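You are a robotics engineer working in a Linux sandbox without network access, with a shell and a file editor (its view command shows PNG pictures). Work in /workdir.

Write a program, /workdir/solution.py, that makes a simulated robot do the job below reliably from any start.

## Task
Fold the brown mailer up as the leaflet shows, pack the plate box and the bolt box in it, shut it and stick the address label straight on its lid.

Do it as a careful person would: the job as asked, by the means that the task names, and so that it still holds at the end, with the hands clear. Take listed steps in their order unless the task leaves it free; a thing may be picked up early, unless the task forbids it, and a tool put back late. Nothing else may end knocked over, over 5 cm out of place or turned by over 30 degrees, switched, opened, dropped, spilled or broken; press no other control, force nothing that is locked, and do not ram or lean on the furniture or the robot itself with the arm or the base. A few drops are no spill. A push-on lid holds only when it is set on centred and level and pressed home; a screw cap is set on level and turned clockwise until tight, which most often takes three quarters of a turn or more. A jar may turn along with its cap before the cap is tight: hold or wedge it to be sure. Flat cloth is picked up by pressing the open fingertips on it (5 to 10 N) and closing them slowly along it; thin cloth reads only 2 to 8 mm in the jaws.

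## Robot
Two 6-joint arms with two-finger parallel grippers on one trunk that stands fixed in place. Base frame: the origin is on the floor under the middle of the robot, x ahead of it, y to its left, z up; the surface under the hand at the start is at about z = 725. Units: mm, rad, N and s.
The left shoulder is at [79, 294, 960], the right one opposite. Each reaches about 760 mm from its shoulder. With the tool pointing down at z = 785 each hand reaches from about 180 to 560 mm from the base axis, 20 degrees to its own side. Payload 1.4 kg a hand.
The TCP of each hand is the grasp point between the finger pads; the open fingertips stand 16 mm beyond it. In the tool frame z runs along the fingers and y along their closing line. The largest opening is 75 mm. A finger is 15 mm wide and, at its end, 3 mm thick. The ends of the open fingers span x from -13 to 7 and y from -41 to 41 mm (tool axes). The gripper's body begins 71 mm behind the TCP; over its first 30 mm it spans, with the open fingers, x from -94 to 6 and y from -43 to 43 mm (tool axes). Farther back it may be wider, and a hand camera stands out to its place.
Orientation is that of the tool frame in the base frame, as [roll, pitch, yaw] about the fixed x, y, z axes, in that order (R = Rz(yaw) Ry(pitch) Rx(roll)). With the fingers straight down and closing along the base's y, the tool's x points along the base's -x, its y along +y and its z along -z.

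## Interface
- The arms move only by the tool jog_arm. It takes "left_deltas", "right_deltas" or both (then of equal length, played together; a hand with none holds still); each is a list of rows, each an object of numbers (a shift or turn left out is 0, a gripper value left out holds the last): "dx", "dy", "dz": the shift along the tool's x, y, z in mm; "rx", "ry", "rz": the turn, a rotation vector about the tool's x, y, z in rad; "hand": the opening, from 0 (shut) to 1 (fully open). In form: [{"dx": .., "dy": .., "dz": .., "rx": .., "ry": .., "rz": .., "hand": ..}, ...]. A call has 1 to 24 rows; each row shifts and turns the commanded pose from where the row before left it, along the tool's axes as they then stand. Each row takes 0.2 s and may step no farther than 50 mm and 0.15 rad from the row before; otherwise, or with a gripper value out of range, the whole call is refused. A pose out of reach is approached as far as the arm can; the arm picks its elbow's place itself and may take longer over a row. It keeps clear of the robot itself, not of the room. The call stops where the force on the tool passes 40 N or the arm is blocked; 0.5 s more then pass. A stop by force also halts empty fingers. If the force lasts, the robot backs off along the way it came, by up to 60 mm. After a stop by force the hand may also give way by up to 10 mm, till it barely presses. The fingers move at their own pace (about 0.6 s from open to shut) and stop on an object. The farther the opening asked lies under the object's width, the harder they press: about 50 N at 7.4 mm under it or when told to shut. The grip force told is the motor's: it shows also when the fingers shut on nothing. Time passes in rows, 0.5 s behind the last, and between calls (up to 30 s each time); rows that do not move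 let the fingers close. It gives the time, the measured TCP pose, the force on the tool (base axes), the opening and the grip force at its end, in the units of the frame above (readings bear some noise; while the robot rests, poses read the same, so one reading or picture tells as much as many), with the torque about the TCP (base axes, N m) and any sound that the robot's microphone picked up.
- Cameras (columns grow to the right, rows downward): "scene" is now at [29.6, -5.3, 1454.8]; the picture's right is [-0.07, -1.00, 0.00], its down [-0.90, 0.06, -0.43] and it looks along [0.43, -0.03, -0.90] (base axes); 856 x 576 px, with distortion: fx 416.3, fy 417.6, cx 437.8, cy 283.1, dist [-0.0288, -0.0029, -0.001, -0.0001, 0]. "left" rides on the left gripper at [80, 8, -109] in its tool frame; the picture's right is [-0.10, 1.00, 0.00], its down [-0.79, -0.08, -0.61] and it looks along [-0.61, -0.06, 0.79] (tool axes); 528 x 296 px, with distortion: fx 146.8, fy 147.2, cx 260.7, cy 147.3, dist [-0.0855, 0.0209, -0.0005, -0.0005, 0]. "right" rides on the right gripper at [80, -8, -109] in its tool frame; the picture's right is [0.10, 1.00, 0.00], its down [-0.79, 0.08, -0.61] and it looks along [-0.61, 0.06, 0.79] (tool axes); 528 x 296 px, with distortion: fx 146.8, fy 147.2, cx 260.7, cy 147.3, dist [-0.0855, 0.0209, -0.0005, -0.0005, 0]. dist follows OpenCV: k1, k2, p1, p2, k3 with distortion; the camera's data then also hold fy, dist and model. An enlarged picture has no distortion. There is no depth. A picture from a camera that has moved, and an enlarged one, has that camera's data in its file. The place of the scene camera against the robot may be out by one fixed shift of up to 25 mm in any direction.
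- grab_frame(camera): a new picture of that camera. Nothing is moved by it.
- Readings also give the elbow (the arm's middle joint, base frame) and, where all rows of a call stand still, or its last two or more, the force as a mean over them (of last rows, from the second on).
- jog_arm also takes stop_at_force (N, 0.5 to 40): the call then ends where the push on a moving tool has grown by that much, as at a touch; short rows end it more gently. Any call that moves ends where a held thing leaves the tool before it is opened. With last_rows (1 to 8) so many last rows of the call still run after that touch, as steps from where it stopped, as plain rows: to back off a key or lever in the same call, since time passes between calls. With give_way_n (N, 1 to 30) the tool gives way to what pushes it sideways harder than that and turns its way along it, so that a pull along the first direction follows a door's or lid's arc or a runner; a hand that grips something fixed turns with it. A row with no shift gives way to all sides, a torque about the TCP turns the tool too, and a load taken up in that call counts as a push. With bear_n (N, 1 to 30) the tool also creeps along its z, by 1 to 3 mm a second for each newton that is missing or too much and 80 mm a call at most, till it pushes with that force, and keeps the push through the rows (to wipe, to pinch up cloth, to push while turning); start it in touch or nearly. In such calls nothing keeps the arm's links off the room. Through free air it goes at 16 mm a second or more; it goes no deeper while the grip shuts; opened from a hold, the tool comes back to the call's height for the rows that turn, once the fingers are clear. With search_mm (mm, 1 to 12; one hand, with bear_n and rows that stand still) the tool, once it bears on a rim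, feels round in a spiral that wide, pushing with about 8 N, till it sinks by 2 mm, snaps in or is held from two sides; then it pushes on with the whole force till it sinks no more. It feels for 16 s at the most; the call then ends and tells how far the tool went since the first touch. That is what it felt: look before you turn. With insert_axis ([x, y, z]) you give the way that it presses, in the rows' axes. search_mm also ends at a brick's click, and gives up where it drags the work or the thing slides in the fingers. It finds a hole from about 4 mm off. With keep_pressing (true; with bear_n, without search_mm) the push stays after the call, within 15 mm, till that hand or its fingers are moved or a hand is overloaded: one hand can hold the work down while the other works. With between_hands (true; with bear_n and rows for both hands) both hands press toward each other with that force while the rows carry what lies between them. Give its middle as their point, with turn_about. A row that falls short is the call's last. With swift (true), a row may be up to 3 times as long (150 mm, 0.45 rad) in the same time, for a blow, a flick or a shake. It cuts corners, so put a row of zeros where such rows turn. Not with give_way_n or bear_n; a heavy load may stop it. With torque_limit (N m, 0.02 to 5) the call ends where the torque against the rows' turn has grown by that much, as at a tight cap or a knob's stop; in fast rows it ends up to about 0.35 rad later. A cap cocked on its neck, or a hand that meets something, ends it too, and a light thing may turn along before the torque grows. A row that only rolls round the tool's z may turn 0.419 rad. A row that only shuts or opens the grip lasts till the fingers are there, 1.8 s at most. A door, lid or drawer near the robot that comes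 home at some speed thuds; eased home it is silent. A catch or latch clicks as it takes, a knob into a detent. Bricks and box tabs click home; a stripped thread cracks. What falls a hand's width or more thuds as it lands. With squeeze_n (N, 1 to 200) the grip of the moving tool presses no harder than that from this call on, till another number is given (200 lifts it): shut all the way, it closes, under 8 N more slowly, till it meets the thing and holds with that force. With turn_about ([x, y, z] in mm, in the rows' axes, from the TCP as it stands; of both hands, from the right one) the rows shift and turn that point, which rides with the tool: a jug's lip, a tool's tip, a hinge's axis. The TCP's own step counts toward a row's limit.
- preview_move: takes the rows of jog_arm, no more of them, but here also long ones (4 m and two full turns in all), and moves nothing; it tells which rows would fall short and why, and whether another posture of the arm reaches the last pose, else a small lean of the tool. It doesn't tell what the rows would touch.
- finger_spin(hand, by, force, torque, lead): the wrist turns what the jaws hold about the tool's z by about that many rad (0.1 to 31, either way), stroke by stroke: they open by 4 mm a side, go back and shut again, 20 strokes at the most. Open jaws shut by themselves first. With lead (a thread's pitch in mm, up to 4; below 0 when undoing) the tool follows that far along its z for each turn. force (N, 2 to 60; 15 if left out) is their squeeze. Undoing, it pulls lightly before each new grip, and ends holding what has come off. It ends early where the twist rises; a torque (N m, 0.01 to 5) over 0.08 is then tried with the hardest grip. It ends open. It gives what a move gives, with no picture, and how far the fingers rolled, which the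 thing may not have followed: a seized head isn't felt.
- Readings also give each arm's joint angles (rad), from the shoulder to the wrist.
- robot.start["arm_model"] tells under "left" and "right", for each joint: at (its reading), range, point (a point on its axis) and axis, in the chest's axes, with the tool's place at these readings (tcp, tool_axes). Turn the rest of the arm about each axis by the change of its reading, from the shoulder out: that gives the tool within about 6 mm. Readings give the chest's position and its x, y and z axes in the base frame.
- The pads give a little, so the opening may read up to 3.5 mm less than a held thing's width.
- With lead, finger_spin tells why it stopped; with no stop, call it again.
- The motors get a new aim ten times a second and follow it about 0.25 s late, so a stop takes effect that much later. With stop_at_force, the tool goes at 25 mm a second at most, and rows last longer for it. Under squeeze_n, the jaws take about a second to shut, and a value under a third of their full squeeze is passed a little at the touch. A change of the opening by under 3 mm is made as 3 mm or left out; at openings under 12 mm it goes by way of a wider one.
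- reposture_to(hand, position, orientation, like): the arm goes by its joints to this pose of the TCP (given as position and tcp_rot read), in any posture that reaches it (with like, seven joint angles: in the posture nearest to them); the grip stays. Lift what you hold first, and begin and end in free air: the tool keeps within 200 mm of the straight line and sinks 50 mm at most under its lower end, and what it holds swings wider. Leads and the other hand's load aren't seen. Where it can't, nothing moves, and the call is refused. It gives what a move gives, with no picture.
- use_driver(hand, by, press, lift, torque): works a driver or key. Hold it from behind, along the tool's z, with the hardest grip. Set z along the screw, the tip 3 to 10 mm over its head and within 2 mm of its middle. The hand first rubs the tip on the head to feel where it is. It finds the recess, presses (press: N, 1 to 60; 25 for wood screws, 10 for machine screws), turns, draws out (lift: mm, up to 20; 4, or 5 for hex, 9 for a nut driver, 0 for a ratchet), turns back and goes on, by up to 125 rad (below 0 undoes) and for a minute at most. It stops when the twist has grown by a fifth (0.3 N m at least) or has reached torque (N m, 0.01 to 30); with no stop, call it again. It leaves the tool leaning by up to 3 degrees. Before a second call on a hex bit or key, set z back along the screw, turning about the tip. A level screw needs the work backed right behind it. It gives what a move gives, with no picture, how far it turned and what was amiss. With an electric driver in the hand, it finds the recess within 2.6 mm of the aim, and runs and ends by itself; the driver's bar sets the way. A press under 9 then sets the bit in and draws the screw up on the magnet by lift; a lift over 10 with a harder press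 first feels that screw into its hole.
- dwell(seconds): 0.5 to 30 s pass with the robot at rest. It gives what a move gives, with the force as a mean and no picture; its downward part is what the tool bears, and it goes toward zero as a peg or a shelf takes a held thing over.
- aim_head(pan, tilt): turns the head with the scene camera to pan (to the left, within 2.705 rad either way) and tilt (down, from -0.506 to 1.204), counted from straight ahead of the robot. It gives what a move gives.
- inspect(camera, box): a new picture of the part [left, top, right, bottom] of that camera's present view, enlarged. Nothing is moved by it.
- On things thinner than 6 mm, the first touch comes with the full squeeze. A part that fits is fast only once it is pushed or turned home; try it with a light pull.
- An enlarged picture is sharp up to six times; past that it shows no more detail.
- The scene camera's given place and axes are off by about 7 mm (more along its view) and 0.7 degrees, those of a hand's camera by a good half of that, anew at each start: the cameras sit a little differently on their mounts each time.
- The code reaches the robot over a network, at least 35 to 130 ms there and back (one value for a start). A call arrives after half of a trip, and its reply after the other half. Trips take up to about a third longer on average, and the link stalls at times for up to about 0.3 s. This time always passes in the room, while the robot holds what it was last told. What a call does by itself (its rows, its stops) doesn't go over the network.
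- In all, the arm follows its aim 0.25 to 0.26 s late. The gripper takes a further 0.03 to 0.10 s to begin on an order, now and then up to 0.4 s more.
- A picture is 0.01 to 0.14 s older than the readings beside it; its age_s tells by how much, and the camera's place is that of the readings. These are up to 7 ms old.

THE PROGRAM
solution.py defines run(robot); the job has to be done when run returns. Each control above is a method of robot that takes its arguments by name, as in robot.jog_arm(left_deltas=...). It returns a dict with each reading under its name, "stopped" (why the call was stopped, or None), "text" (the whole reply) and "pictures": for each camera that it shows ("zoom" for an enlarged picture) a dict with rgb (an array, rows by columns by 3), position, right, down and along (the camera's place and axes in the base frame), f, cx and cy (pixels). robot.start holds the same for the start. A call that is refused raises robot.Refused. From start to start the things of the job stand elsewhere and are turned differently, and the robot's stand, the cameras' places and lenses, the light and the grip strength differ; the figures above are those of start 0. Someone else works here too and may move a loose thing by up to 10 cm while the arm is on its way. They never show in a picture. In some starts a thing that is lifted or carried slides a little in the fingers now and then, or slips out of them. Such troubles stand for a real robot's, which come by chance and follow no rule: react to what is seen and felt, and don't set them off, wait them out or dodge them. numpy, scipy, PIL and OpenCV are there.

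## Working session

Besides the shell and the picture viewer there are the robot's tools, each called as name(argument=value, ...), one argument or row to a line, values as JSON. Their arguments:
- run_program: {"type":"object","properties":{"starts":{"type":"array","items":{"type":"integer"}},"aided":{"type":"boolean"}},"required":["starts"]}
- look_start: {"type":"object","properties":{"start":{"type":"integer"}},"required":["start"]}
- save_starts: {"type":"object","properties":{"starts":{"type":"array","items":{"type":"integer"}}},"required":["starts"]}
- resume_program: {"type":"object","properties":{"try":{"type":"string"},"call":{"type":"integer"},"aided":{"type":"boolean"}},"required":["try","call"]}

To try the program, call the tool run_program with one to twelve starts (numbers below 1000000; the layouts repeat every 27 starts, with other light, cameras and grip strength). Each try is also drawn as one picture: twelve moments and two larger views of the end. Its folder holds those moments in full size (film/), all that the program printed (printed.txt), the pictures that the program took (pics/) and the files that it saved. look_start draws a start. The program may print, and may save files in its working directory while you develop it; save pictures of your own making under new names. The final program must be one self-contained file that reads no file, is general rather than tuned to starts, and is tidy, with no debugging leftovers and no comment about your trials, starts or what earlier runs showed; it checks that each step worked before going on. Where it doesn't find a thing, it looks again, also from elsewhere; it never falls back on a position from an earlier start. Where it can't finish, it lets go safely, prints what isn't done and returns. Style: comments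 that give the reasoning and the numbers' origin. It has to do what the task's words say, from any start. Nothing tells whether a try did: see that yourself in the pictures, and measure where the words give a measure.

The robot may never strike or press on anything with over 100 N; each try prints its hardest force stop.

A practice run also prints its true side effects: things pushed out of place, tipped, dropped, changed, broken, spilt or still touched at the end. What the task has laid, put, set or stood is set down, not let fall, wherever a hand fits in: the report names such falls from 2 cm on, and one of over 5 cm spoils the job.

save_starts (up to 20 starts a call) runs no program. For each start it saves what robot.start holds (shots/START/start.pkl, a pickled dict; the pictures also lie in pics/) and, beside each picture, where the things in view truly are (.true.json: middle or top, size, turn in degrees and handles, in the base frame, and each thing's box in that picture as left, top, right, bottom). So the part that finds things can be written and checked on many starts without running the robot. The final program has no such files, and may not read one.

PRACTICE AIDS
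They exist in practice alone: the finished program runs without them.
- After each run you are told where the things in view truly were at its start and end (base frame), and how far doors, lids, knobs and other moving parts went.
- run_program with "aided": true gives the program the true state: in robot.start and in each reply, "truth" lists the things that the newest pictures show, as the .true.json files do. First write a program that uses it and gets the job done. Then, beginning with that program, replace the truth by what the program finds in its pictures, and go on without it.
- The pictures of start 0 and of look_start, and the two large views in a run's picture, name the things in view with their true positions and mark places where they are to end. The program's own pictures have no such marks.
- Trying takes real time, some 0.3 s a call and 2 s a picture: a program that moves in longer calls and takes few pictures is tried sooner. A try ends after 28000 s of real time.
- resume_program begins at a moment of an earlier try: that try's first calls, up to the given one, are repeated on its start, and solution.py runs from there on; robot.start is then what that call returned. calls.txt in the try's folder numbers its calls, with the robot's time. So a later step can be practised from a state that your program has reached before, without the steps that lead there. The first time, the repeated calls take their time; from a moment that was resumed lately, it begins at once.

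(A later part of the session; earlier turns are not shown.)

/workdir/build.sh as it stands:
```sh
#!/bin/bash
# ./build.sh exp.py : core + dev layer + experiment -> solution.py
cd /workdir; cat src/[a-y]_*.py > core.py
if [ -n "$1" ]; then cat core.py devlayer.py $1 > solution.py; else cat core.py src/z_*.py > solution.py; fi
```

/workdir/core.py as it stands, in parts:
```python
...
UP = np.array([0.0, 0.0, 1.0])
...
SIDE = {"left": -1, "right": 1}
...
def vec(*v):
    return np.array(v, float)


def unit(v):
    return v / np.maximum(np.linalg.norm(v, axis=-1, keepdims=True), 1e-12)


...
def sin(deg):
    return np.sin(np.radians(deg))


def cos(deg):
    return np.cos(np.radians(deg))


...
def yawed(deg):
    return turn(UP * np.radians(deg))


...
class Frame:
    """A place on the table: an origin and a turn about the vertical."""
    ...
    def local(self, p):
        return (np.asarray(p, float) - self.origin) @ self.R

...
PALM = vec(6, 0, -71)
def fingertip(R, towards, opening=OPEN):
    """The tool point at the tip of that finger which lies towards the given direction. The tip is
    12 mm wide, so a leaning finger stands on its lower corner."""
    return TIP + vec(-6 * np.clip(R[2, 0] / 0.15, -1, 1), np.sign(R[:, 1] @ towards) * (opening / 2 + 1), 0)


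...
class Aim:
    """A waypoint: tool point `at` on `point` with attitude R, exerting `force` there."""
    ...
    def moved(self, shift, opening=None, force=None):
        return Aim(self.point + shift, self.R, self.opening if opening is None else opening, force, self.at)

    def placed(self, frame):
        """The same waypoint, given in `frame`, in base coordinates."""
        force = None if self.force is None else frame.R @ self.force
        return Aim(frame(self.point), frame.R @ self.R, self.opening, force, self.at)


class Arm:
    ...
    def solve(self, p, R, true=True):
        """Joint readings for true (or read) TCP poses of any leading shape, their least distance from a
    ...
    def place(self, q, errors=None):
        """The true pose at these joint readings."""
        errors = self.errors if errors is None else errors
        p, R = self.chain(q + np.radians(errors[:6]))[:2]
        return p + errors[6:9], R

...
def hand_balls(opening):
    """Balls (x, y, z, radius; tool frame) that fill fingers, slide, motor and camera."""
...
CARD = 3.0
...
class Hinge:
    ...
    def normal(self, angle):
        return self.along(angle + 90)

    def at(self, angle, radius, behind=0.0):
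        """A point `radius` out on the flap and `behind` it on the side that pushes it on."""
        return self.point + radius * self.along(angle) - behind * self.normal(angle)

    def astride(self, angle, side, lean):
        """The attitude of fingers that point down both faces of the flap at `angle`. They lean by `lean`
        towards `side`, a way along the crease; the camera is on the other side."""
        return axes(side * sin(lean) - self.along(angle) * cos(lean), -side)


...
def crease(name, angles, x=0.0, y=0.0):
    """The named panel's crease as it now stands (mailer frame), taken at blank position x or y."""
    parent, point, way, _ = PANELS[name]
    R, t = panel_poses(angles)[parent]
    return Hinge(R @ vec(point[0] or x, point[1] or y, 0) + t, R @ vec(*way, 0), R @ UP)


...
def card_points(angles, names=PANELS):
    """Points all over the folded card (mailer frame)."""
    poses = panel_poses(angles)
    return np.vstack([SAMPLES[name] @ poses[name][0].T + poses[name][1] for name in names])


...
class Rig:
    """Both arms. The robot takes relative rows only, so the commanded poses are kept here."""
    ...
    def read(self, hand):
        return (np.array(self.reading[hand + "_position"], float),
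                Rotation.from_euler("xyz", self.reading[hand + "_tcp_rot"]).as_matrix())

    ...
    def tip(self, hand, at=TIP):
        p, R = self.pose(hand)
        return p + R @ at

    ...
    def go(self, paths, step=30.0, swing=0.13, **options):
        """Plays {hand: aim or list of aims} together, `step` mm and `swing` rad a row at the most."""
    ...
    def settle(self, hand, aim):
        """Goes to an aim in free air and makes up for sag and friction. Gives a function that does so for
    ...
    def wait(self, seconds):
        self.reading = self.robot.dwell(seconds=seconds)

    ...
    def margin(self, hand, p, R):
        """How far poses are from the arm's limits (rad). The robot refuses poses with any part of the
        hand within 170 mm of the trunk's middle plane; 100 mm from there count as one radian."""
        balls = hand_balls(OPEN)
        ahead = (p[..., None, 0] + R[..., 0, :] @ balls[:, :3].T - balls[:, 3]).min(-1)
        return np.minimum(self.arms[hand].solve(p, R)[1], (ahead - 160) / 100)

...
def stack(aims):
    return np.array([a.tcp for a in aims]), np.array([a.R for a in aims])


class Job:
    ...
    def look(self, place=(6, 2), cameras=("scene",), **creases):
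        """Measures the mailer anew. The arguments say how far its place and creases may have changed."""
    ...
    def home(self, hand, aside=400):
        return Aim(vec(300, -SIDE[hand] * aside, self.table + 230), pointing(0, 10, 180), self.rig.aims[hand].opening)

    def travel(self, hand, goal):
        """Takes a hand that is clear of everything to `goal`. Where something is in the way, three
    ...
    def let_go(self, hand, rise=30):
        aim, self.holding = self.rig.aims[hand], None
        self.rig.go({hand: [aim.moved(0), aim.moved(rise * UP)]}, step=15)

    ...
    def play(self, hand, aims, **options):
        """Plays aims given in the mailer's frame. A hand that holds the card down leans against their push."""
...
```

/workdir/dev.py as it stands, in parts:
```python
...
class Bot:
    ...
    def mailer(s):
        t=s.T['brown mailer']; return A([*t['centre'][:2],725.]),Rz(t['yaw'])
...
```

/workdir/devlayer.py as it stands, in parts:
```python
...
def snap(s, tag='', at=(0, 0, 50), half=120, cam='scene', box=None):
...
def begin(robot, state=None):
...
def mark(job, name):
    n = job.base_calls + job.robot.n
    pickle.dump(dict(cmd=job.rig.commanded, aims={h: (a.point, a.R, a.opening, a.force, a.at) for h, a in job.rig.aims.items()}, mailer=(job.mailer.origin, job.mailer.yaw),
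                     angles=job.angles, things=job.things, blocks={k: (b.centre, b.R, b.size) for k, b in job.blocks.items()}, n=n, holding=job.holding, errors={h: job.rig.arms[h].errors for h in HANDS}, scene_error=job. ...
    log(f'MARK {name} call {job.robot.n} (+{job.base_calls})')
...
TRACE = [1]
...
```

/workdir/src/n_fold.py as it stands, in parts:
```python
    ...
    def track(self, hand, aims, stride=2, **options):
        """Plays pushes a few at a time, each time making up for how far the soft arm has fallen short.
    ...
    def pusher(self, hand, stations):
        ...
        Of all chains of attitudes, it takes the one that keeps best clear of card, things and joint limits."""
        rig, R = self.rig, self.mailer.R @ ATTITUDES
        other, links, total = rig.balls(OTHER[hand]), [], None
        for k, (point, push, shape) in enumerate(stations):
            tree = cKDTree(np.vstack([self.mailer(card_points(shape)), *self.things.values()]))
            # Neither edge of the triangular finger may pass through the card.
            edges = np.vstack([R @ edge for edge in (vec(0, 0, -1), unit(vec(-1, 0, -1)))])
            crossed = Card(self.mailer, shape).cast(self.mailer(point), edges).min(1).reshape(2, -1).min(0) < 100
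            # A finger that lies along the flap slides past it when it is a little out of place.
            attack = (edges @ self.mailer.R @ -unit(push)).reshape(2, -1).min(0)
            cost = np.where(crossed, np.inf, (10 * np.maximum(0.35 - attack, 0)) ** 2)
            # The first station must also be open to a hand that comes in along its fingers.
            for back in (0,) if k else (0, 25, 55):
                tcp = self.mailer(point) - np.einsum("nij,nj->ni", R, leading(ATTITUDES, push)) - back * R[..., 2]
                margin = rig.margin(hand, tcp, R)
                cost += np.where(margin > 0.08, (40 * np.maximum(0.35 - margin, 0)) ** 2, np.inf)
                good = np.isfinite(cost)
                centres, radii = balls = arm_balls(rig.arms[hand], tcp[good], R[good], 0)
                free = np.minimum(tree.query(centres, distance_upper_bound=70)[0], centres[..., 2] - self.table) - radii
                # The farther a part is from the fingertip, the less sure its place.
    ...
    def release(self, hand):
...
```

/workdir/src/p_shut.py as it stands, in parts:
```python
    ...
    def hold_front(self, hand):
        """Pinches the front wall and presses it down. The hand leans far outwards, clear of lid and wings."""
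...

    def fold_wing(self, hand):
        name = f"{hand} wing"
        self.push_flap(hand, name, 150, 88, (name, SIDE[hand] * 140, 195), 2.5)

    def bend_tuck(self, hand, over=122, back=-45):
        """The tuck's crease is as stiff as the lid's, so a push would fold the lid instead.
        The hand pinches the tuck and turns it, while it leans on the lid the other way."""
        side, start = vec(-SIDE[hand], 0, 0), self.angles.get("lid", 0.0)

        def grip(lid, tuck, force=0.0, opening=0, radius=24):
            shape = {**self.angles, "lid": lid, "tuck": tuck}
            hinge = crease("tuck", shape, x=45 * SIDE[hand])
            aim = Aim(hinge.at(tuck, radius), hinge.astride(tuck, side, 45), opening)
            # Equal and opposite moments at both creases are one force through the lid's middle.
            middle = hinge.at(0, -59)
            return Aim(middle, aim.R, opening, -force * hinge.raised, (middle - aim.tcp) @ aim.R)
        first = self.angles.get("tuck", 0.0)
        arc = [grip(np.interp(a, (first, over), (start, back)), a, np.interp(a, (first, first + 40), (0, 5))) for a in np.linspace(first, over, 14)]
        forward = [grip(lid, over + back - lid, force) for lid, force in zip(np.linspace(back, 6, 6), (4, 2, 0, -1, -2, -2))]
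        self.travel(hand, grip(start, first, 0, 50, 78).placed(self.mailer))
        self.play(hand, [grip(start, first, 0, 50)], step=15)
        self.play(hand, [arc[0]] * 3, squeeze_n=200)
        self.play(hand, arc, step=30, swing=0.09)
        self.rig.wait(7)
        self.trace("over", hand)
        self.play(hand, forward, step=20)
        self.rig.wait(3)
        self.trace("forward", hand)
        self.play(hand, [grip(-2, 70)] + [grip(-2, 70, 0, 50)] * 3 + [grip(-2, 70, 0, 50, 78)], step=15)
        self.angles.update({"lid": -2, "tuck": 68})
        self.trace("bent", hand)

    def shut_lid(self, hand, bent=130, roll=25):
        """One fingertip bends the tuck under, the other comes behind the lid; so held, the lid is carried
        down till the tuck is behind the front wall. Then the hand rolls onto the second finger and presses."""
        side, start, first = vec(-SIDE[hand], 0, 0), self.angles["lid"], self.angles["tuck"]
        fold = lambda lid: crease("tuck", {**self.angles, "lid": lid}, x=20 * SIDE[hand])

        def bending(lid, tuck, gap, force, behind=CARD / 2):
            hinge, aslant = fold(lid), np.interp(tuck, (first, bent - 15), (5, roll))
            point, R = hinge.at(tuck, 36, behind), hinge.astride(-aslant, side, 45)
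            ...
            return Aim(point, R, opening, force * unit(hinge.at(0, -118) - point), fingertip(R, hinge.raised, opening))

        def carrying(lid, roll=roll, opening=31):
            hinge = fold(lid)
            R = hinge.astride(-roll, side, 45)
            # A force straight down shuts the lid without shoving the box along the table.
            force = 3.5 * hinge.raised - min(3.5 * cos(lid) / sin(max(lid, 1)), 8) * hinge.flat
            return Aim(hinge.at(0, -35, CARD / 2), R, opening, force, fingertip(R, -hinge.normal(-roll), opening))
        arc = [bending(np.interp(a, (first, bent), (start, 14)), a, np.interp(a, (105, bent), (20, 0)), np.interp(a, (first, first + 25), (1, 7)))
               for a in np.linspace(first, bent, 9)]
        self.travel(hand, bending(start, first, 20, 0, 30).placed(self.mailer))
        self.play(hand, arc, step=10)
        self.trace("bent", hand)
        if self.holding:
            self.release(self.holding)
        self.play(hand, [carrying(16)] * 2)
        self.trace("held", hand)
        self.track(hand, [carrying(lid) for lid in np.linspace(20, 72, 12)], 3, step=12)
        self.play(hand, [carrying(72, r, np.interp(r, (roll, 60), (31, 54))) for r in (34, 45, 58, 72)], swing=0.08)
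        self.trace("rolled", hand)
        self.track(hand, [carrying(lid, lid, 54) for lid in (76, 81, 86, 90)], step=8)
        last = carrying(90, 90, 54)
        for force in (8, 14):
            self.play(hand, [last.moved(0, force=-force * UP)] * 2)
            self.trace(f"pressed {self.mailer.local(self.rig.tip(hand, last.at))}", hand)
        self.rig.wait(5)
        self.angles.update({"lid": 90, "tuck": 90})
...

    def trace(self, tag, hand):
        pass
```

```bash
cd /workdir && cat > t9.py <<'EOF'
import pickle, numpy as np
exec(open('core.py').read())
np.set_printoptions(precision=2, suppress=True, linewidth=220)
class R: start = pickle.load(open('shots/10/start.pkl','rb'))
rig = Rig(R)
A = {'back': 89, 'front': 89}
def grip(hand, wing, a, lean, r=34):
    hinge = crease(f'{wing} wing', A, y=208)
    return Aim(hinge.at(a, r), hinge.astride(a, -UP, lean) @ yawed(180), 0)
for cx, cy, yaw in [(380, 0, -90), (380, 0, -100), (380, 60, -90), (410, 0, -90)]:
    m = Frame((cx, cy, 725), yaw); print(cx, cy, yaw)
    for hand, wing in (('left','left'),):
      for lean in (25, 35, 45, 55):
        angs = (0, 25, 50, 75, 100, 125, 135, 145)
        loc = [grip(hand, wing, a, lean) for a in angs]
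        aims = [a.placed(m) for a in loc]
        p, Rr = stack(aims)
        free = []
        for a, g in list(zip(angs, loc))[-3:]:
            b = hand_balls(3); c = g.tcp + b[:, :3] @ g.R.T
            free.append((cKDTree(card_points(A, ['lid', 'tuck'])).query(c)[0] - b[:, 3]).min())
        print(hand, wing, lean, rig.margin(hand, p, Rr), np.degrees(rig.arms[hand].solve(p, Rr)[0][[0,3,-1], 3:]).round().astype(int).tolist(), np.array(free).round())
EOF
python3 t9.py
```

```text
380 0 -90
left left 25 [ 0.41  0.67  0.42  0.43  0.66  0.42  0.21 -0.12] [[40, 25, -82], [-37, 109, 10], [95, 150, 124]] [26. 22. 16.]
left left 35 [0.59 0.81 0.59 0.59 0.67 0.59 0.37 0.08] [[42, 36, -78], [-17, 106, 12], [83, 142, 112]] [25. 19. 13.]
left left 45 [0.75 0.96 0.78 0.75 0.71 0.72 0.47 0.21] [[45, 46, -75], [1, 103, 13], [76, 134, 104]] [13. 10.  5.]
left left 55 [0.68 1.05 0.98 0.84 0.81 0.66 0.48 0.29] [[49, 56, -72], [17, 99, 14], [72, 125, 98]] [ 5.  1. -4.]
380 0 -100
left left 25 [0.29 0.54 0.57 0.47 0.64 0.47 0.42 0.23] [[68, 25, -101], [-39, 95, 2], [72, 154, 105]] [26. 22. 16.]
left left 35 [0.43 0.7  0.73 0.64 0.79 0.65 0.59 0.38] [[63, 35, -93], [-18, 94, 3], [66, 144, 96]] [25. 19. 13.]
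left left 45 [0.47 0.87 0.91 0.84 0.84 0.82 0.69 0.42] [[61, 45, -88], [0, 93, 3], [64, 135, 90]] [13. 10.  5.]
left left 55 [0.46 0.9  1.11 1.05 0.94 0.79 0.62 0.43] [[61, 55, -83], [17, 92, 4], [64, 125, 85]] [ 5.  1. -4.]
380 60 -90
left left 25 [0.27 0.54 0.38 0.3  0.5  0.44 0.41 0.07] [[62, 26, -103], [-40, 99, 4], [76, 152, 114]] [26. 22. 16.]
left left 35 [0.43 0.71 0.54 0.48 0.65 0.62 0.55 0.26] [[56, 35, -94], [-18, 97, 5], [67, 144, 103]] [25. 19. 13.]
left left 45 [0.53 0.88 0.72 0.66 0.71 0.8  0.64 0.39] [[55, 45, -87], [-1, 96, 6], [63, 135, 96]] [13. 10.  5.]
left left 55 [0.58 0.97 0.91 0.84 0.81 0.81 0.65 0.47] [[55, 55, -82], [15, 94, 6], [61, 125, 90]] [ 5.  1. -4.]
410 0 -90
left left 25 [ 0.4   0.66  0.54  0.52  0.71  0.43  0.33 -0.13] [[44, 25, -82], [-37, 106, 8], [95, 151, 119]] [26. 22. 16.]
left left 35 [0.58 0.8  0.7  0.69 0.85 0.6  0.45 0.07] [[46, 35, -79], [-17, 104, 10], [84, 143, 108]] [25. 19. 13.]
left left 45 [0.67 0.95 0.89 0.88 0.99 0.74 0.47 0.18] [[50, 46, -76], [1, 101, 11], [78, 134, 100]] [13. 10.  5.]
left left 55 [0.6  1.   1.1  1.1  1.03 0.65 0.45 0.25] [[54, 56, -73], [18, 98, 12], [74, 125, 95]] [ 5.  1. -4.]
```

```bash
cd /workdir && python3 - <<'EOF'
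s = open('src/p_shut.py').read()
a = s.index('    def fold_wing'); b = s.index('    def bend_tuck')
s = s[:a] + '''    def fold_wing(self, hand, over=149):
        """Pinches the wing and turns it about its crease; a push would fold the lid as well."""
        name = f"{hand} wing"
        hinge, first = crease(name, self.angles, y=203), self.angles.get(name, 0.0)

        def grip(angle, opening=0, back=0):
            R = hinge.astride(angle, -UP, 42) @ yawed(180)
            return Aim(hinge.at(angle, 32) - back * R[:, 2], R, opening)
        self.travel(hand, grip(first, 40, 55).placed(self.mailer))
        mend = self.rig.settle(hand, grip(first, 40).placed(self.mailer))
        self.rig.go({hand: [mend(grip(first).placed(self.mailer))] * 3}, squeeze_n=200)
        self.trace("pinched", hand)
        self.rig.go({hand: [mend(grip(a).placed(self.mailer)) for a in np.linspace(first, over, 20)]}, swing=0.14)
        self.rig.wait(5)
        self.trace("over", hand)
        self.play(hand, [grip(a) for a in np.linspace(over, 88, 8)] + [grip(88, 36)] * 2 + [grip(88, 36, 55)], swing=0.14)
        self.angles[name] = 86
        self.trace("done", hand)

''' + s[b:]
s = s.replace('''np.interp(a, (first, first + 25), (1, 7)))''', '''np.interp(a, (first, first + 25), (1, 5)))''')
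s = s.replace('''        if self.holding:
            self.release(self.holding)
        self.play(hand, [carrying(16)] * 2)
        self.trace("held", hand)
        self.track(hand, [carrying(lid) for lid in np.linspace(20, 72, 12)], 3, step=12)
''','''        self.play(hand, [carrying(lid) for lid in (16, 20, 25, 30)], step=10)
        self.trace("held", hand)
        self.release(self.holding)
        self.track(hand, [carrying(lid) for lid in np.linspace(34, 72, 9)], 3, step=12)
''')
open('src/p_shut.py','w').write(s)
s = open('src/n_fold.py').read()
s = s.replace('''            # A finger that lies along the flap slides past it when it is a little out of place.
            attack = (edges @ self.mailer.R @ -unit(push)).reshape(2, -1).min(0)
            cost = np.where(crossed, np.inf, (10 * np.maximum(0.35 - attack, 0)) ** 2)
''','''            cost = np.where(crossed, np.inf, 0.0)
''')
open('src/n_fold.py','w').write(s)
EOF
cat > exp.py <<'EOF'
@guarded
def run(robot):
    job = begin(robot, '/workdir/runs/087_start10/square.pkl'); rig = job.rig; TRACE[0] = 1; DEC[0] = 0; ONLY[0] = 'lid|tuck|back wall'
    job.fold_wing('left')
    job.release('right')
    job.hold_front('left')
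    job.fold_wing('right')
    job.travel('right', job.home('right'))
    job.look(right_wing=15, left_wing=15, tuck=15, lid=8)
    mark(job, 'winged')
    job.bend_tuck('right')
    mark(job, 'bent')
    job.shut_lid('right')
    home(job); job.snap('end')
    mark(job, 'shut')
EOF
./build.sh exp.py; python3 dry.py 10 'WARN|holder|attempt [0-9][0-9][0-9]|NEAR|pusher|grip '
```

```text
dry ok 42 calls 155 s; cpu 2.2
WARN fold_wing:1546 left margin 0.02 cmd 0.00 gap -15
WARN fold_wing:1549 left margin 0.02 cmd 0.00 gap -15
WARN fold_wing:1546 right margin 0.16 cmd 0.14 gap -7
WARN fold_wing:1549 right margin 0.16 cmd 0.14 gap -7
NEAR fold_wing left tuck 0 1546
NEAR let_go right front 6 1120
NEAR fold_wing right tuck 0 1546
NEAR bend_tuck right tuck -10 1571
NEAR bend_tuck right lid -8 1571
NEAR bend_tuck right right wing -11 1574
NEAR shut_lid right lid -5 1602
NEAR shut_lid right tuck -8 1604
NEAR track right tuck -5 1186
```

```bash
cd /workdir && cat > t9.py <<'EOF'
import pickle, numpy as np
exec(open('core.py').read())
np.set_printoptions(precision=2, suppress=True, linewidth=220)
class R: start = pickle.load(open('shots/10/start.pkl','rb'))
rig = Rig(R)
A = {'back': 89, 'front': 89, 'left wing': 86, 'right wing': 86}
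hand = 'left'; side = vec(1, 0, 0)
for cx, cy in [(380, 0), (380, -40), (360, -20)]:
  m = Frame((cx, cy, 725), -90); print(cx, cy)
  for x in (45, 25, 5):
    for lean in (38, 45):
        free, aims = [], []
        for lid, tuck in [(0, 0), (-11, 30), (-22, 61), (-34, 92), (-45, 122), (-20, 97), (6, 71)]:
            shape = {**A, 'lid': lid, 'tuck': tuck}; hinge = crease('tuck', shape, x=-x)
            g = Aim(hinge.at(tuck, 24), hinge.astride(tuck, side, lean), 3); aims.append(g.placed(m))
            b = hand_balls(3); c = g.tcp + b[:, :3] @ g.R.T
            free.append((cKDTree(card_points(shape, ['left wing'])).query(c)[0] - b[:, 3]).min())
        aims.insert(0, aims[0].moved(54 * UP))
        print(x, lean, rig.margin(hand, *stack(aims)), np.array(free).round()[3:])
EOF
python3 t9.py
```

```text
380 0
45 38 [0.34 0.56 0.99 0.91 0.73 0.24 0.27 0.22] [23.  7. 21. 37.]
45 45 [0.46 0.68 0.95 0.89 0.7  0.21 0.23 0.16] [16. -1. 13. 32.]
25 38 [0.35 0.57 1.03 0.94 0.77 0.27 0.3  0.26] [35. 19. 33. 49.]
25 45 [0.49 0.7  0.98 0.93 0.75 0.24 0.26 0.19] [26.  7. 24. 41.]
5 38 [0.35 0.58 1.04 0.97 0.83 0.31 0.33 0.29] [47. 33. 45. 59.]
5 45 [0.51 0.72 1.   0.96 0.79 0.27 0.28 0.22] [40. 20. 37. 51.]
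380 -40
45 38 [0.35 0.58 1.04 0.97 0.83 0.31 0.33 0.29] [23.  7. 21. 37.]
45 45 [0.51 0.72 1.   0.96 0.79 0.27 0.28 0.22] [16. -1. 13. 32.]
25 38 [0.35 0.58 1.04 1.   0.84 0.34 0.37 0.33] [35. 19. 33. 49.]
25 45 [0.52 0.74 1.03 0.98 0.83 0.3  0.31 0.26] [26.  7. 24. 41.]
5 38 [0.3  0.58 1.03 1.03 0.86 0.38 0.41 0.37] [47. 33. 45. 59.]
5 45 [0.53 0.75 1.06 1.01 0.84 0.33 0.35 0.29] [40. 20. 37. 51.]
360 -20
45 38 [0.41 0.63 1.06 0.95 0.7  0.23 0.27 0.23] [23.  7. 21. 37.]
45 45 [0.55 0.76 0.99 0.89 0.67 0.19 0.21 0.16] [16. -1. 13. 32.]
25 38 [0.42 0.64 1.07 0.99 0.76 0.26 0.3  0.23] [35. 19. 33. 49.]
25 45 [0.57 0.78 1.02 0.93 0.72 0.22 0.24 0.19] [26.  7. 24. 41.]
5 38 [0.42 0.65 1.07 1.02 0.81 0.3  0.34 0.23] [47. 33. 45. 59.]
5 45 [0.59 0.8  1.05 0.98 0.77 0.25 0.28 0.23] [40. 20. 37. 51.]
```

```bash
cd /workdir && python3 - <<'EOF'
s = open('src/p_shut.py').read()
s = s.replace('hinge = crease("tuck", shape, x=45 * SIDE[hand])','hinge = crease("tuck", shape, x=10 * SIDE[hand])').replace('hinge.astride(tuck, side, 45), opening)','hinge.astride(tuck, side, 40), opening)')
s = s.replace('over=149','over=146').replace('y=203','y=205').replace('-UP, 42)','-UP, 45)').replace('hinge.at(angle, 32)','hinge.at(angle, 35)')
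open('src/p_shut.py','w').write(s)
EOF
cat > exp.py <<'EOF'
@guarded
def run(robot):
    job = begin(robot, '/workdir/runs/087_start10/square.pkl'); rig = job.rig; TRACE[0] = 1; DEC[0] = 0; ONLY[0] = 'lid|tuck|back wall'
    job.release('right')
    job.fold_wing('left')
    job.travel('left', job.home('left'))
    job.fold_wing('right')
    job.travel('right', job.home('right'))
    job.look(right_wing=15, left_wing=15, tuck=15, lid=8)
    mark(job, 'winged')
    job.hold_front('right')
    job.bend_tuck('left')
    mark(job, 'bent')
    job.shut_lid('left')
    home(job); job.snap('end')
    mark(job, 'shut')
EOF
./build.sh exp.py; python3 dry.py 10 'WARN|holder|attempt [0-9][0-9][0-9]|pusher|grip '
```

```text
dry ok 43 calls 151 s; cpu 2.3
```

resume_program(
  try="087_start10",
  call=497,
  aided=true,
)

```text
start 10: the program ran to its end; ended at 1078 s after 60 calls; force stops 0; side effects: kit box lid is still touched; kit box flap is still touched; picture: runs/088_start10/film.png
truly, at the start (base frame, mm): brown mailer middle [394.0, 21.0, 726.0], turned -90.0 degrees; plate box middle [336.0, 366.0, 735.0], turned -179.0 degrees; brown mailer inside top [398.0, 21.0, 728.0], turned -90.0 degrees; bolt box middle [536.0, 351.0, 734.0], turned 176.0 degrees; address label middle [570.0, -256.0, 800.0], turned -124.0 degrees; brown mailer left inner wall middle [394.0, 230.0, 726.0], turned to 0.0 degrees (shut 90.0, open 0.0); brown mailer left wall top middle [394.0, 196.0, 726.0], turned to 0.0 degrees (shut 90.0, open 0.0); brown mailer left outer wall middle [394.0, 161.0, 726.0], turned to 0.0 degrees (shut 90.0, open 0.0); brown mailer right front ear middle [302.0, -111.0, 726.0], turned to -0.0 degrees (shut 90.0, open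 0.0); brown mailer front wall middle [301.0, 21.0, 726.0], turned to 0.0 degrees (shut 90.0, open 0.0); brown mailer left front ear middle [302.0, 153.0, 726.0], turned to -0.0 degrees (shut 90.0, open 0.0); brown mailer left back ear middle [486.0, 153.0, 726.0], turned to 0.0 degrees (shut 90.0, open 0.0); brown mailer right outer wall middle [394.0, -119.0, 726.0], turned to 0.0 degrees (shut 90.0, open 0.0); brown mailer right wall top middle [393.0, -154.0, 726.0], turned to 0.0 degrees (shut 90.0, open 0.0); brown mailer right inner wall middle [393.0, -188.0, 726.0], turned to 0.0 degrees (shut 90.0, open 0.0); brown mailer right back ear middle [485.0, -112.0, 726.0], turned to 0.0 degrees (shut 90.0, open 0.0)
truly, at the end (base frame, mm): brown mailer middle [365.0, -6.0, 731.0], turned -87.0 degrees; plate box middle [399.0, 26.0, 745.0], turned 93.0 degrees; brown mailer inside top [369.0, -5.0, 733.0], turned -87.0 degrees; bolt box middle [353.0, -34.0, 741.0], turned 93.0 degrees; address label middle [570.0, -256.0, 800.0], turned -124.0 degrees; brown mailer tuck flap middle [373.0, -5.0, 877.0], turned to 172.0 degrees (shut 90.0, open 0.0); brown mailer lid middle [392.0, -4.0, 851.0], turned to 23.7 degrees (shut 90.0, open 0.0); brown mailer left lid wing middle [366.0, 94.0, 840.0], turned to 84.7 degrees (shut 90.0, open 0.0); brown mailer back wall middle [424.0, -2.0, 767.0], turned to 91.2 degrees (shut 90.0, open 0.0); brown mailer left wall top middle [355.0, 99.0, 794.0], turned to 86.9 degrees (shut 90.0, open 0.0); brown mailer right lid wing middle [377.0, -109.0, 841.0], turned to 71.2 degrees (shut 90.0, open 0.0); brown mailer left inner wall middle [358.0, 96.0, 763.0], turned to 92.4 degrees (shut 90.0, open 0.0); brown mailer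 left outer wall middle [358.0, 103.0, 762.0], turned to 89.6 degrees (shut 90.0, open 0.0); brown mailer front wall middle [302.0, -9.0, 758.0], turned to 90.7 degrees (shut 90.0, open 0.0); brown mailer right wall top middle [366.0, -111.0, 794.0], turned to 95.6 degrees (shut 90.0, open 0.0); brown mailer right inner wall middle [368.0, -107.0, 763.0], turned to 84.7 degrees (shut 90.0, open 0.0)
truly, parts that move: brown mailer left inner wall turns from 90 (shut) to 0 (open) degrees: 0 at the start, 0 to 92.4 on the way, 92.4 at the end; brown mailer left wall top turns from 90 (shut) to 0 (open) degrees: 0 at the start, 0 to 87.3 on the way, 86.9 at the end; brown mailer left outer wall turns from 90 (shut) to 0 (open) degrees: 0 at the start, 0 to 89.6 on the way, 89.6 at the end; brown mailer right front ear turns from 90 (shut) to 0 (open) degrees: -0 at the start, -0 to 89.6 on the way, 89.6 at the end; brown mailer front wall turns from 90 (shut) to 0 (open) degrees: 0 at the start, 0 to 90.9 on the way, 90.7 at the end; brown mailer left front ear turns from 90 (shut) to 0 (open) degrees: -0 at the start, -0 to 89.5 on the way, 89.5 at the end; brown mailer left back ear turns from 90 (shut) to 0 (open) degrees: 0 at the start, 0 to 0 on the way, 0 at the end; brown mailer right outer wall turns from 90 (shut) to 0 (open) degrees: 0 at the start, 0 to 89.6 on the way, 89.6 at the end
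```

```bash
cd /workdir && ./L 70
```

```text
/workdir/runs/088_start10/
SNAP 0 961s pinched w2 F[ 1 -1 -1.]: Lwing=9 Rwing=3 back=90 | [381.0, -11.0 -89
SNAP 1 972s over w2 F[-2 -2 0.]: Lwing=145 Rwing=3 back=90 tuck=-6 | [381.0, -14.0 -87
SNAP 2 977s done w36 F[1 1 0.]: Lwing=85 Rwing=3 back=90 | [385.0, -14.0 -89
SNAP 3 990s pinched w2 F[1 0 0.]: Lwing=85 Rwing=2 back=90 | [385.0, -14.0 -89
SNAP 4 1000s over w2 F[ 3 -2 1.]: Lwing=85 Rwing=143 back=90 tuck=-8 | [382.0, -10.0 -91 tilt 1
SNAP 5 1005s done w36 F[-0 -1 0.]: Lwing=85 Rwing=84 back=90 | [384.0, -6.0 -90
 look share 0.82 moved [-4 2.] -1.9 front=90~0.5 back=90~1.2 tuck=-5~3.0 left front ear=87~1.5 left back ear=92~1.5 left wing=85~0.8 left outer=90~0.4 left top=82~1.1
 true Linner=92 Louter=90 Ltop=87 Lwing=85 Rfe=90 Rinner=92 Router=90 Rtop=87 Rwing=84 | err [-6 5.] 1.0 at [384.0, -6.0, 726.0]
MARK winged call 30 (+497)
SNAP 7 1040s over w2 F[ 2 -1 4.]: Lwing=85 Rwing=84 back=85 lid=-32 tuck=115 | [382.0, -7.0 -90
SNAP 8 1046s forward w2 F[0 2 1.]: Lwing=85 Rwing=84 back=91 lid=9 tuck=66 | [382.0, -7.0 -90
SNAP 9 1049s bent w50 F[ 1 0 -0.]: Lwing=85 Rwing=84 back=91 lid=2 tuck=65 | [382.0, -7.0 -90
MARK bent call 45 (+497)
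SNAP 10 1061s bent w31 F[1 0 4.]: Lwing=85 Rwing=84 back=90 lid=8 tuck=142 | [382.0, -7.0 -90
SNAP 11 1064s held w31 F[2 5 4.]: Lwing=85 Rwing=83 back=91 lid=18 tuck=147 | [382.0, -6.0 -90
SNAP 12 1074s miss [ 0 -11 -1.] bias 1 w31 F[0 4 4.]: Lwing=85 Rwing=72 back=91 lid=20 tuck=150 | [368.0, -4.0 -87
SNAP 13 1075s miss [ -3 -19 -19.] bias 15 w32 F[-0 4 7.]: Lwing=85 Rwing=72 back=91 lid=23 tuck=157 | [363.0, -5.0 -88 tilt 2
1078s stops so far: 1 stopped in row 4 (left hand): the arm was blocked
CRASH Blocked('stopped in row 4 (left hand): the arm was blocked') run:1805 shut_lid:1607 track:1186 play:1144 go:1678 go:448
SNAP 14 1078s crash: Lwing=85 Rwing=71 back=91 lid=24 tuck=172 | [365.0, -6.0, 731.0] yaw -87 tilt 4
```

```bash
cd /workdir && python3 -c "
import cv2
a=cv2.imread('runs/088_start10/strip0.jpg'); b=cv2.imread('runs/088_start10/strip1.jpg')
import numpy as np
cv2.imwrite('tmp/v.jpg', np.vstack([a[646:], b[:323]]))"
```

```text
(no output)
```

View /workdir/tmp/v.jpg

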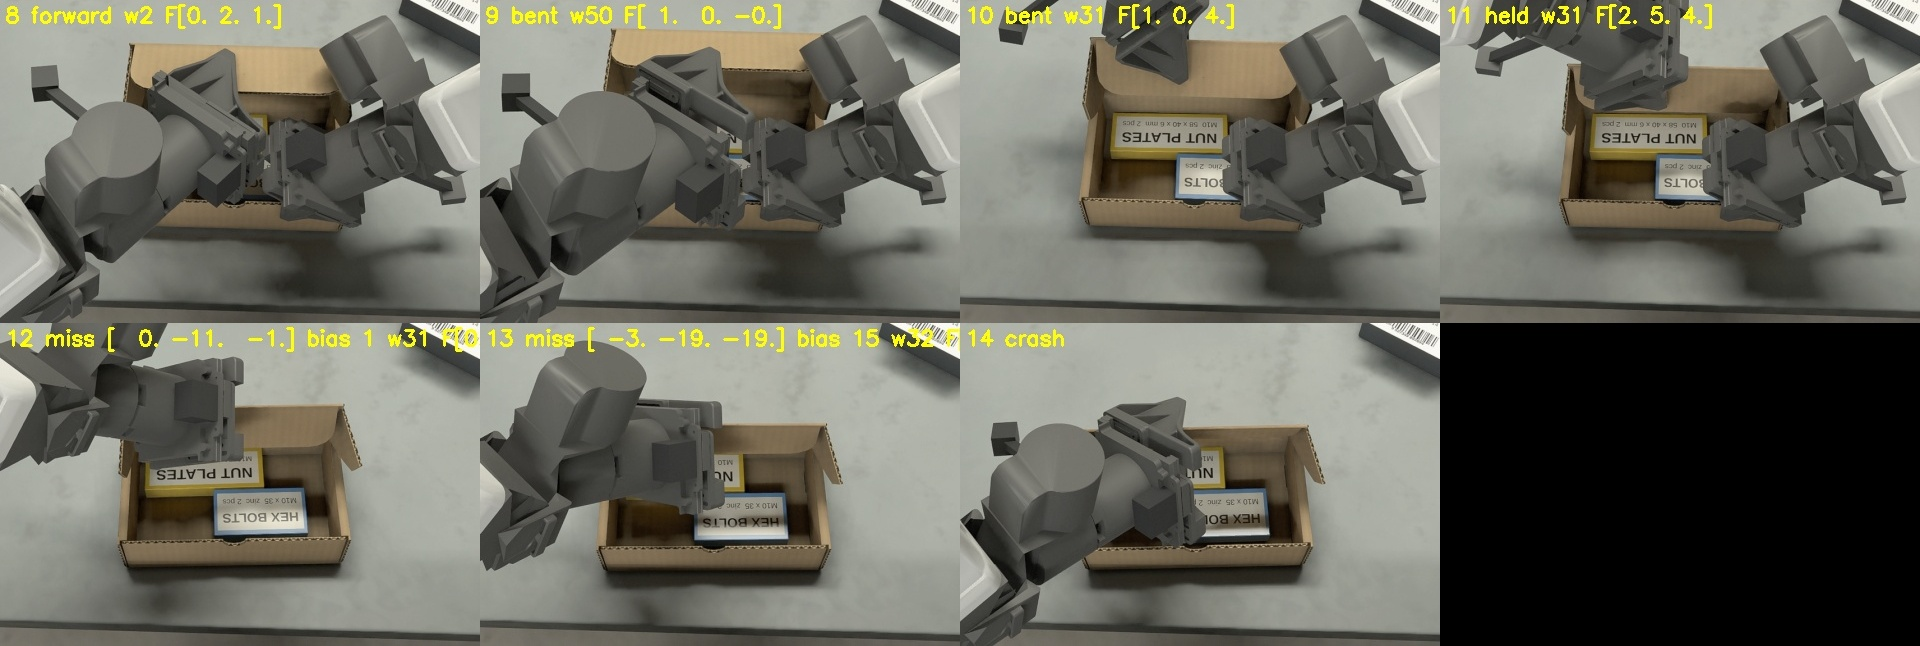

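```bash
cd /workdir && python3 - <<'EOF'
s = open('src/p_shut.py').read()
a = s.index('    def shut_lid'); b = s.index('    def trace')
s = s[:a] + '''    def shut_lid(self, hand, bent=135, roll=25):
        """One fingertip bends the tuck under, the other comes behind the lid, and the palm bears on the fold.
        So held, the lid is carried down till the tuck is behind the front wall. Then the hand rolls onto
        the finger on the lid, which lets the tuck out, and presses."""
        side, start, first = vec(-SIDE[hand], 0, 0), self.angles["lid"], self.angles["tuck"]
        fold = lambda lid, x: crease("tuck", {**self.angles, "lid": lid}, x=x * SIDE[hand])

        def bending(lid, tuck, gap, force, behind=CARD / 2):
            hinge, aslant = fold(lid, -15), np.interp(tuck, (first, bent - 15), (5, roll))
            point, R = hinge.at(tuck, 36, behind), hinge.astride(-aslant, side, 45)
            opening = ((point - hinge.point) @ hinge.raised + CARD / 2 + gap) / cos(aslant) - 2
            return Aim(point, R, opening, force * unit(hinge.at(0, -118) - point), fingertip(R, hinge.raised, opening))

        def carrying(lid, force=None):
            # Bearing down on the fold shuts the lid and keeps the box from sliding.
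            hinge = fold(lid, 50)
            R, down = hinge.astride(-roll, side, 45), np.interp(lid, (20, 60), (8, 3.5))
            force = -down * UP - max(2.8 - down * sin(lid), 0) / cos(lid) * vec(0, 1, 0)
            return Aim(hinge.at(0, 2), R, 32, force, PALM + 10 * np.sign(R[:, 1] @ hinge.raised) * vec(0, 1, 0))

        def pressing(lid, aslant, opening, force=5.5):
            hinge = fold(lid, -15)
            R = hinge.astride(-aslant, side, 45)
            return Aim(hinge.at(0, -58, CARD / 2), R, opening, -force * UP, fingertip(R, -hinge.normal(-aslant), opening))
        arc = [bending(np.interp(a, (first, bent), (start, 8)), a, np.interp(a, (105, bent), (20, 0)), np.interp(a, (first, first + 25), (1, 5)))
               for a in np.linspace(first, bent, 9)]
        self.travel(hand, bending(start, first, 20, 0, 30).placed(self.mailer))
        self.play(hand, arc + [carrying(8).moved(0)], step=10)
        self.angles.update({"lid": 10, "tuck": 150})
        self.trace(f"bent {self.mailer.local(self.rig.tip(hand, PALM))}", hand)
        self.release(self.holding)
        self.trace("alone", hand)
        self.track(hand, [carrying(lid) for lid in np.linspace(10, 72, 15)], 3, step=12)
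        self.play(hand, [pressing(72, r, w) for r, w in ((34, 41), (47, 52), (60, 64), (72, 74))], swing=0.08)
        self.trace("rolled", hand)
        self.track(hand, [pressing(lid, lid, 74) for lid in (76, 81, 86, 90)], step=8)
        for force in (8, 14):
            self.play(hand, [pressing(90, 90, 74, force)] * 2)
            self.trace(f"pressed {self.mailer.local(self.rig.tip(hand, self.rig.aims[hand].at))}", hand)
        self.rig.wait(5)
        self.angles.update({"lid": 90, "tuck": 90})
        self.let_go(hand, 50)
        self.trace("shut", hand)

''' + s[b:]
open('src/p_shut.py','w').write(s)
EOF
cat > exp.py <<'EOF'
@guarded
def run(robot):
    job = begin(robot, '/workdir/runs/088_start10/bent.pkl'); rig = job.rig; TRACE[0] = 1; DEC[0] = 0; ONLY[0] = 'lid|tuck|back wall|front wall'
    job.shut_lid('left')
    home(job); job.snap('end')
    mark(job, 'shut')
EOF
./build.sh exp.py; python3 dry.py 10 'WARN|holder|attempt [0-9][0-9][0-9]|pusher|grip |NEAR'
```

```text
dry ok 19 calls 51 s; cpu 1.4
NEAR shut_lid left lid -5 1608
NEAR shut_lid left tuck -5 1608
NEAR track left lid -8 1186
NEAR track left tuck -5 1186
```

resume_program(
  try="088_start10",
  call=542,
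  aided=true,
)

```text
start 10: the program ran to its end; ended at 1101 s after 35 calls; force stops 0; side effects: none; picture: runs/089_start10/film.png
truly, at the start (base frame, mm): brown mailer middle [394.0, 21.0, 726.0], turned -90.0 degrees; plate box middle [336.0, 366.0, 735.0], turned -179.0 degrees; brown mailer inside top [398.0, 21.0, 728.0], turned -90.0 degrees; bolt box middle [536.0, 351.0, 734.0], turned 176.0 degrees; address label middle [570.0, -256.0, 800.0], turned -124.0 degrees; brown mailer left inner wall middle [394.0, 230.0, 726.0], turned to 0.0 degrees (shut 90.0, open 0.0); brown mailer left wall top middle [394.0, 196.0, 726.0], turned to 0.0 degrees (shut 90.0, open 0.0); brown mailer left outer wall middle [394.0, 161.0, 726.0], turned to 0.0 degrees (shut 90.0, open 0.0); brown mailer right front ear middle [302.0, -111.0, 726.0], turned to -0.0 degrees (shut 90.0, open 0.0); brown mailer front wall middle [301.0, 21.0, 726.0], turned to 0.0 degrees (shut 90.0, open 0.0); brown mailer left front ear middle [302.0, 153.0, 726.0], turned to -0.0 degrees (shut 90.0, open 0.0); brown mailer left back ear middle [486.0, 153.0, 726.0], turned to 0.0 degrees (shut 90.0, open 0.0); brown mailer right outer wall middle [394.0, -119.0, 726.0], turned to 0.0 degrees (shut 90.0, open 0.0); brown mailer right wall top middle [393.0, -154.0, 726.0], turned to 0.0 degrees (shut 90.0, open 0.0); brown mailer right inner wall middle [393.0, -188.0, 726.0], turned to 0.0 degrees (shut 90.0, open 0.0); brown mailer right back ear middle [485.0, -112.0, 726.0], turned to 0.0 degrees (shut 90.0, open 0.0)
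truly, at the end (base frame, mm): brown mailer middle [379.0, -6.0, 726.0], turned -91.0 degrees; plate box middle [415.0, 23.0, 738.0], turned 90.0 degrees; brown mailer inside top [383.0, -6.0, 728.0], turned -91.0 degrees; bolt box middle [365.0, -33.0, 737.0], turned 90.0 degrees; address label middle [570.0, -256.0, 800.0], turned -124.0 degrees; brown mailer left wall top middle [381.0, 100.0, 790.0], turned to 86.8 degrees (shut 90.0, open 0.0); brown mailer right wall top middle [378.0, -111.0, 790.0], turned to 87.1 degrees (shut 90.0, open 0.0); brown mailer left lid wing middle [377.0, 92.0, 777.0], turned to 88.8 degrees (shut 90.0, open 0.0); brown mailer left front ear middle [346.0, 100.0, 757.0], turned to 89.5 degrees (shut 90.0, open 0.0); brown mailer left outer wall middle [381.0, 103.0, 758.0], turned to 89.6 degrees (shut 90.0, open 0.0); brown mailer right lid wing middle [374.0, -103.0, 777.0], turned to 88.8 degrees (shut 90.0, open 0.0); brown mailer right front ear middle [343.0, -110.0, 757.0], turned to 89.5 degrees (shut 90.0, open 0.0); brown mailer right outer wall middle [378.0, -114.0, 758.0], turned to 89.6 degrees (shut 90.0, open 0.0); brown mailer left inner wall middle [381.0, 96.0, 759.0], turned to 92.5 degrees (shut 90.0, open 0.0); brown mailer right inner wall middle [378.0, -107.0, 759.0], turned to 92.2 degrees (shut 90.0, open 0.0); label feeder middle [608.0, -281.0, 762.0], turned -124.0 degrees
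truly, parts that move: brown mailer left inner wall turns from 90 (shut) to 0 (open) degrees: 0 at the start, 0 to 92.5 on the way, 92.5 at the end; brown mailer left wall top turns from 90 (shut) to 0 (open) degrees: 0 at the start, 0 to 87 on the way, 86.8 at the end; brown mailer left outer wall turns from 90 (shut) to 0 (open) degrees: 0 at the start, 0 to 89.6 on the way, 89.6 at the end; brown mailer right front ear turns from 90 (shut) to 0 (open) degrees: -0 at the start, -0 to 89.5 on the way, 89.5 at the end; brown mailer front wall turns from 90 (shut) to 0 (open) degrees: 0 at the start, 0 to 90.9 on the way, 89.1 at the end; brown mailer left front ear turns from 90 (shut) to 0 (open) degrees: -0 at the start, -0 to 89.5 on the way, 89.5 at the end; brown mailer left back ear turns from 90 (shut) to 0 (open) degrees: 0 at the start, 0 to 0 on the way, 0 at the end; brown mailer right outer wall turns from 90 (shut) to 0 (open) degrees: 0 at the start, 0 to 89.6 on the way, 89.6 at the end
```

```bash
cd /workdir && ./L 70
```

```text
/workdir/runs/089_start10/
SNAP 0 1061s bent [-42 54 190.] w32 F[0 2 6.]: Lwing=85 Rwing=84 back=91 front=91 lid=8 tuck=149 | [382.0, -7.0 -90
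SNAP 1 1071s alone w32 F[-0 0 5.]: Lwing=85 Rwing=84 back=91 front=91 lid=8 tuck=149 | [382.0, -7.0 -90
SNAP 2 1073s miss [-7 2 -1.] bias 1 w32 F[-1 1 10.]: Lwing=85 Rwing=84 back=91 front=91 lid=20 tuck=153 | [382.0, -7.0 -90
SNAP 3 1074s miss [-7 3 -2.] bias 2 w32 F[ 0 -3 12.]: Lwing=86 Rwing=86 back=91 front=91 lid=33 tuck=153 | [382.0, -7.0 -90
SNAP 4 1076s miss [-6 4 -2.] bias 4 w32 F[-4 -4 11.]: Lwing=88 Rwing=88 back=91 front=91 lid=47 tuck=153 | [382.0, -7.0 -90
SNAP 5 1077s miss [-6 3 -1.] bias 4 w32 F[-1 -2 6.]: Lwing=88 Rwing=88 back=91 front=91 lid=62 tuck=153 | [384.0, -7.0 -90
SNAP 6 1079s miss [-6 4 0.] bias 4 w33 F[-0 -2 6.]: Lwing=89 Rwing=89 back=91 front=91 lid=76 tuck=153 | [384.0, -7.0 -90
SNAP 7 1082s rolled w74 F[ 0 -0 2.]: Lwing=89 Rwing=89 back=91 front=89 lid=78 tuck=99 | [379.0, -6.0 -91
SNAP 8 1084s miss [ 2 -0 7.] bias -5 w74 F[1 2 5.]: Lwing=89 Rwing=89 back=91 front=89 lid=86 tuck=94 | [379.0, -6.0 -91
SNAP 9 1085s miss [ 2 -1 -1.] bias -4 w74 F[0 1 5.]: Lwing=89 Rwing=89 back=91 front=89 lid=88 tuck=93 | [379.0, -6.0 -91
SNAP 10 1086s pressed [13 2 64.] w74 F[0 3 9.]: Lwing=89 Rwing=89 back=91 front=89 lid=89 tuck=92 | [379.0, -6.0 -91
SNAP 11 1087s pressed [11 -1 61.] w74 F[ 1 4 14.]: Lwing=89 Rwing=89 back=91 front=89 lid=91 tuck=91 | [379.0, -6.0 -91
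SNAP 12 1096s shut w74 F[ 0 -0 -2.]: Lwing=89 Rwing=89 back=91 front=89 lid=79 tuck=99 | [379.0, -6.0 -91
SNAP 13 1101s end: Lwing=89 Rwing=89 | [379.0, -6.0 -91
MARK shut call 35 (+542)
```

```bash
cd /workdir && python3 -c "
import cv2
a=cv2.imread('runs/089_start10/strip0.jpg'); b=cv2.imread('runs/089_start10/strip1.jpg')
import numpy as np
cv2.imwrite('tmp/v.jpg', np.vstack([a[323:], b[:323]]))"; cat runs/089_start10/printed.txt | head; python3 -c "
import pickle
d=pickle.load(open('/workdir/runs/089_start10/shut.pkl','rb'))['truth']
for k,v in d.items(): print(k, {a:b for a,b in v.items() if a not in ('name','box')})" | cut -c1-260
```

```text
brown mailer {'centre': [379.0, -6.0, 726.0], 'size': [216.0, 123.0, 3.0], 'yaw': -91.0, 'tilt': 0, 'foot_top_z': [725.0, 728.0]}
plate box {'centre': [415.0, 23.0, 738.0], 'size': [125.0, 46.0, 20.0], 'yaw': 90.0, 'tilt': 0, 'foot_top_z': [728.0, 748.0]}
brown mailer inside {'top': [383.0, -6.0, 728.0], 'size': [172.0, 96.0], 'yaw': -91.0}
bolt box {'centre': [365.0, -33.0, 737.0], 'size': [95.0, 50.0, 19.0], 'yaw': 90.0, 'tilt': 0, 'foot_top_z': [728.0, 747.0]}
address label {'centre': [570.0, -256.0, 800.0], 'size': [90.0, 75.0, 0.0], 'yaw': -124.0, 'tilt': 0, 'foot_top_z': [800.0, 801.0]}
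brown mailer tuck flap {'centre': [321.0, -5.0, 782.0], 'handles': [[321.0, -5.0, 762.0]], 'moves': 'turns', 'axis': [-0.01, -1.0, 0.0], 'pivot': [322.0, -5.0, 810.0], 'now': 98.7, 'shut_open': [90.0, 0.0]}
brown mailer front wall {'centre': [317.0, -5.0, 758.0], 'moves': 'turns', 'axis': [0.01, 1.0, 0.0], 'pivot': [318.0, -5.0, 726.0], 'now': 89.1, 'shut_open': [90.0, 0.0]}
brown mailer right inner wall {'centre': [378.0, -107.0, 759.0], 'handles': [[378.0, -107.0, 736.0]], 'moves': 'turns', 'axis': [-1.0, 0.01, 0.0], 'pivot': [378.0, -108.0, 790.0], 'now': 92.2, 'shut_open': [90.0, 0.0]}
brown mailer right wall top {'centre': [378.0, -111.0, 790.0], 'moves': 'turns', 'axis': [-1.0, 0.01, 0.0], 'pivot': [378.0, -114.0, 789.0], 'now': 87.1, 'shut_open': [90.0, 0.0]}
brown mailer right outer wall {'centre': [378.0, -114.0, 758.0], 'moves': 'turns', 'axis': [-1.0, 0.01, 0.0], 'pivot': [378.0, -114.0, 726.0], 'now': 89.6, 'shut_open': [90.0, 0.0]}
brown mailer lid {'centre': [380.0, -6.0, 800.0], 'moves': 'turns', 'axis': [-0.01, -1.0, 0.0], 'pivot': [440.0, -7.0, 789.0], 'now': 78.8, 'shut_open': [90.0, 0.0]}
brown mailer right lid wing {'centre': [374.0, -103.0, 777.0], 'handles': [[358.0, -103.0, 757.0]], 'moves': 'turns', 'axis': [0.98, -0.01, -0.17], 'pivot': [381.0, -103.0, 800.0], 'now': 88.8, 'shut_open': [90.0, 0.0]}
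brown mailer left lid wing {'centre': [377.0, 92.0, 777.0], 'handles': [[360.0, 93.0, 757.0]], 'moves': 'turns', 'axis': [-0.98, 0.01, 0.17], 'pivot': [383.0, 91.0, 800.0], 'now': 88.8, 'shut_open': [90.0, 0.0]}
brown mailer back wall {'centre': [440.0, -7.0, 758.0], 'moves': 'turns', 'axis': [-0.01, -1.0, 0.0], 'pivot': [441.0, -7.0, 726.0], 'now': 91.2, 'shut_open': [90.0, 0.0]}
brown mailer left wall top {'centre': [381.0, 100.0, 790.0], 'moves': 'turns', 'axis': [1.0, -0.01, 0.0], 'pivot': [381.0, 103.0, 789.0], 'now': 86.8, 'shut_open': [90.0, 0.0]}
brown mailer left inner wall {'centre': [381.0, 96.0, 759.0], 'handles': [[381.0, 95.0, 736.0]], 'moves': 'turns', 'axis': [1.0, -0.01, 0.0], 'pivot': [381.0, 96.0, 790.0], 'now': 92.5, 'shut_open': [90.0, 0.0]}
brown mailer right front ear {'centre': [343.0, -110.0, 757.0], 'handles': [[365.0, -111.0, 754.0]], 'moves': 'turns', 'axis': [-0.02, 0.0, 1.0], 'pivot': [316.0, -110.0, 759.0], 'now': 89.5, 'shut_open': [90.0, 0.0]}
brown mailer left outer wall {'centre': [381.0, 103.0, 758.0], 'moves': 'turns', 'axis': [1.0, -0.01, 0.0], 'pivot': [381.0, 103.0, 726.0], 'now': 89.6, 'shut_open': [90.0, 0.0]}
brown mailer left back ear {'centre': [384.0, 112.0, 757.0], 'handles': [[364.0, 105.0, 752.0]], 'moves': 'turns', 'axis': [-0.01, 0.0, 1.0], 'pivot': [410.0, 121.0, 759.0], 'now': 89.5, 'shut_open': [90.0, 0.0]}
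brown mailer left front ear {'centre': [346.0, 100.0, 757.0], 'handles': [[368.0, 100.0, 754.0]], 'moves': 'turns', 'axis': [0.02, 0.0, -1.0], 'pivot': [319.0, 100.0, 759.0], 'now': 89.5, 'shut_open': [90.0, 0.0]}
label feeder {'centre': [608.0, -281.0, 762.0], 'size': [120.0, 118.0, 75.0], 'yaw': -124.0, 'tilt': 0, 'foot_top_z': [725.0, 800.0]}
brown mailer right back ear {'centre': [415.0, -112.0, 756.0], 'handles': [[393.0, -112.0, 752.0]], 'moves': 'turns', 'axis': [0.02, 0.0, -1.0], 'pivot': [443.0, -112.0, 759.0], 'now': 89.6, 'shut_open': [90.0, 0.0]}
```

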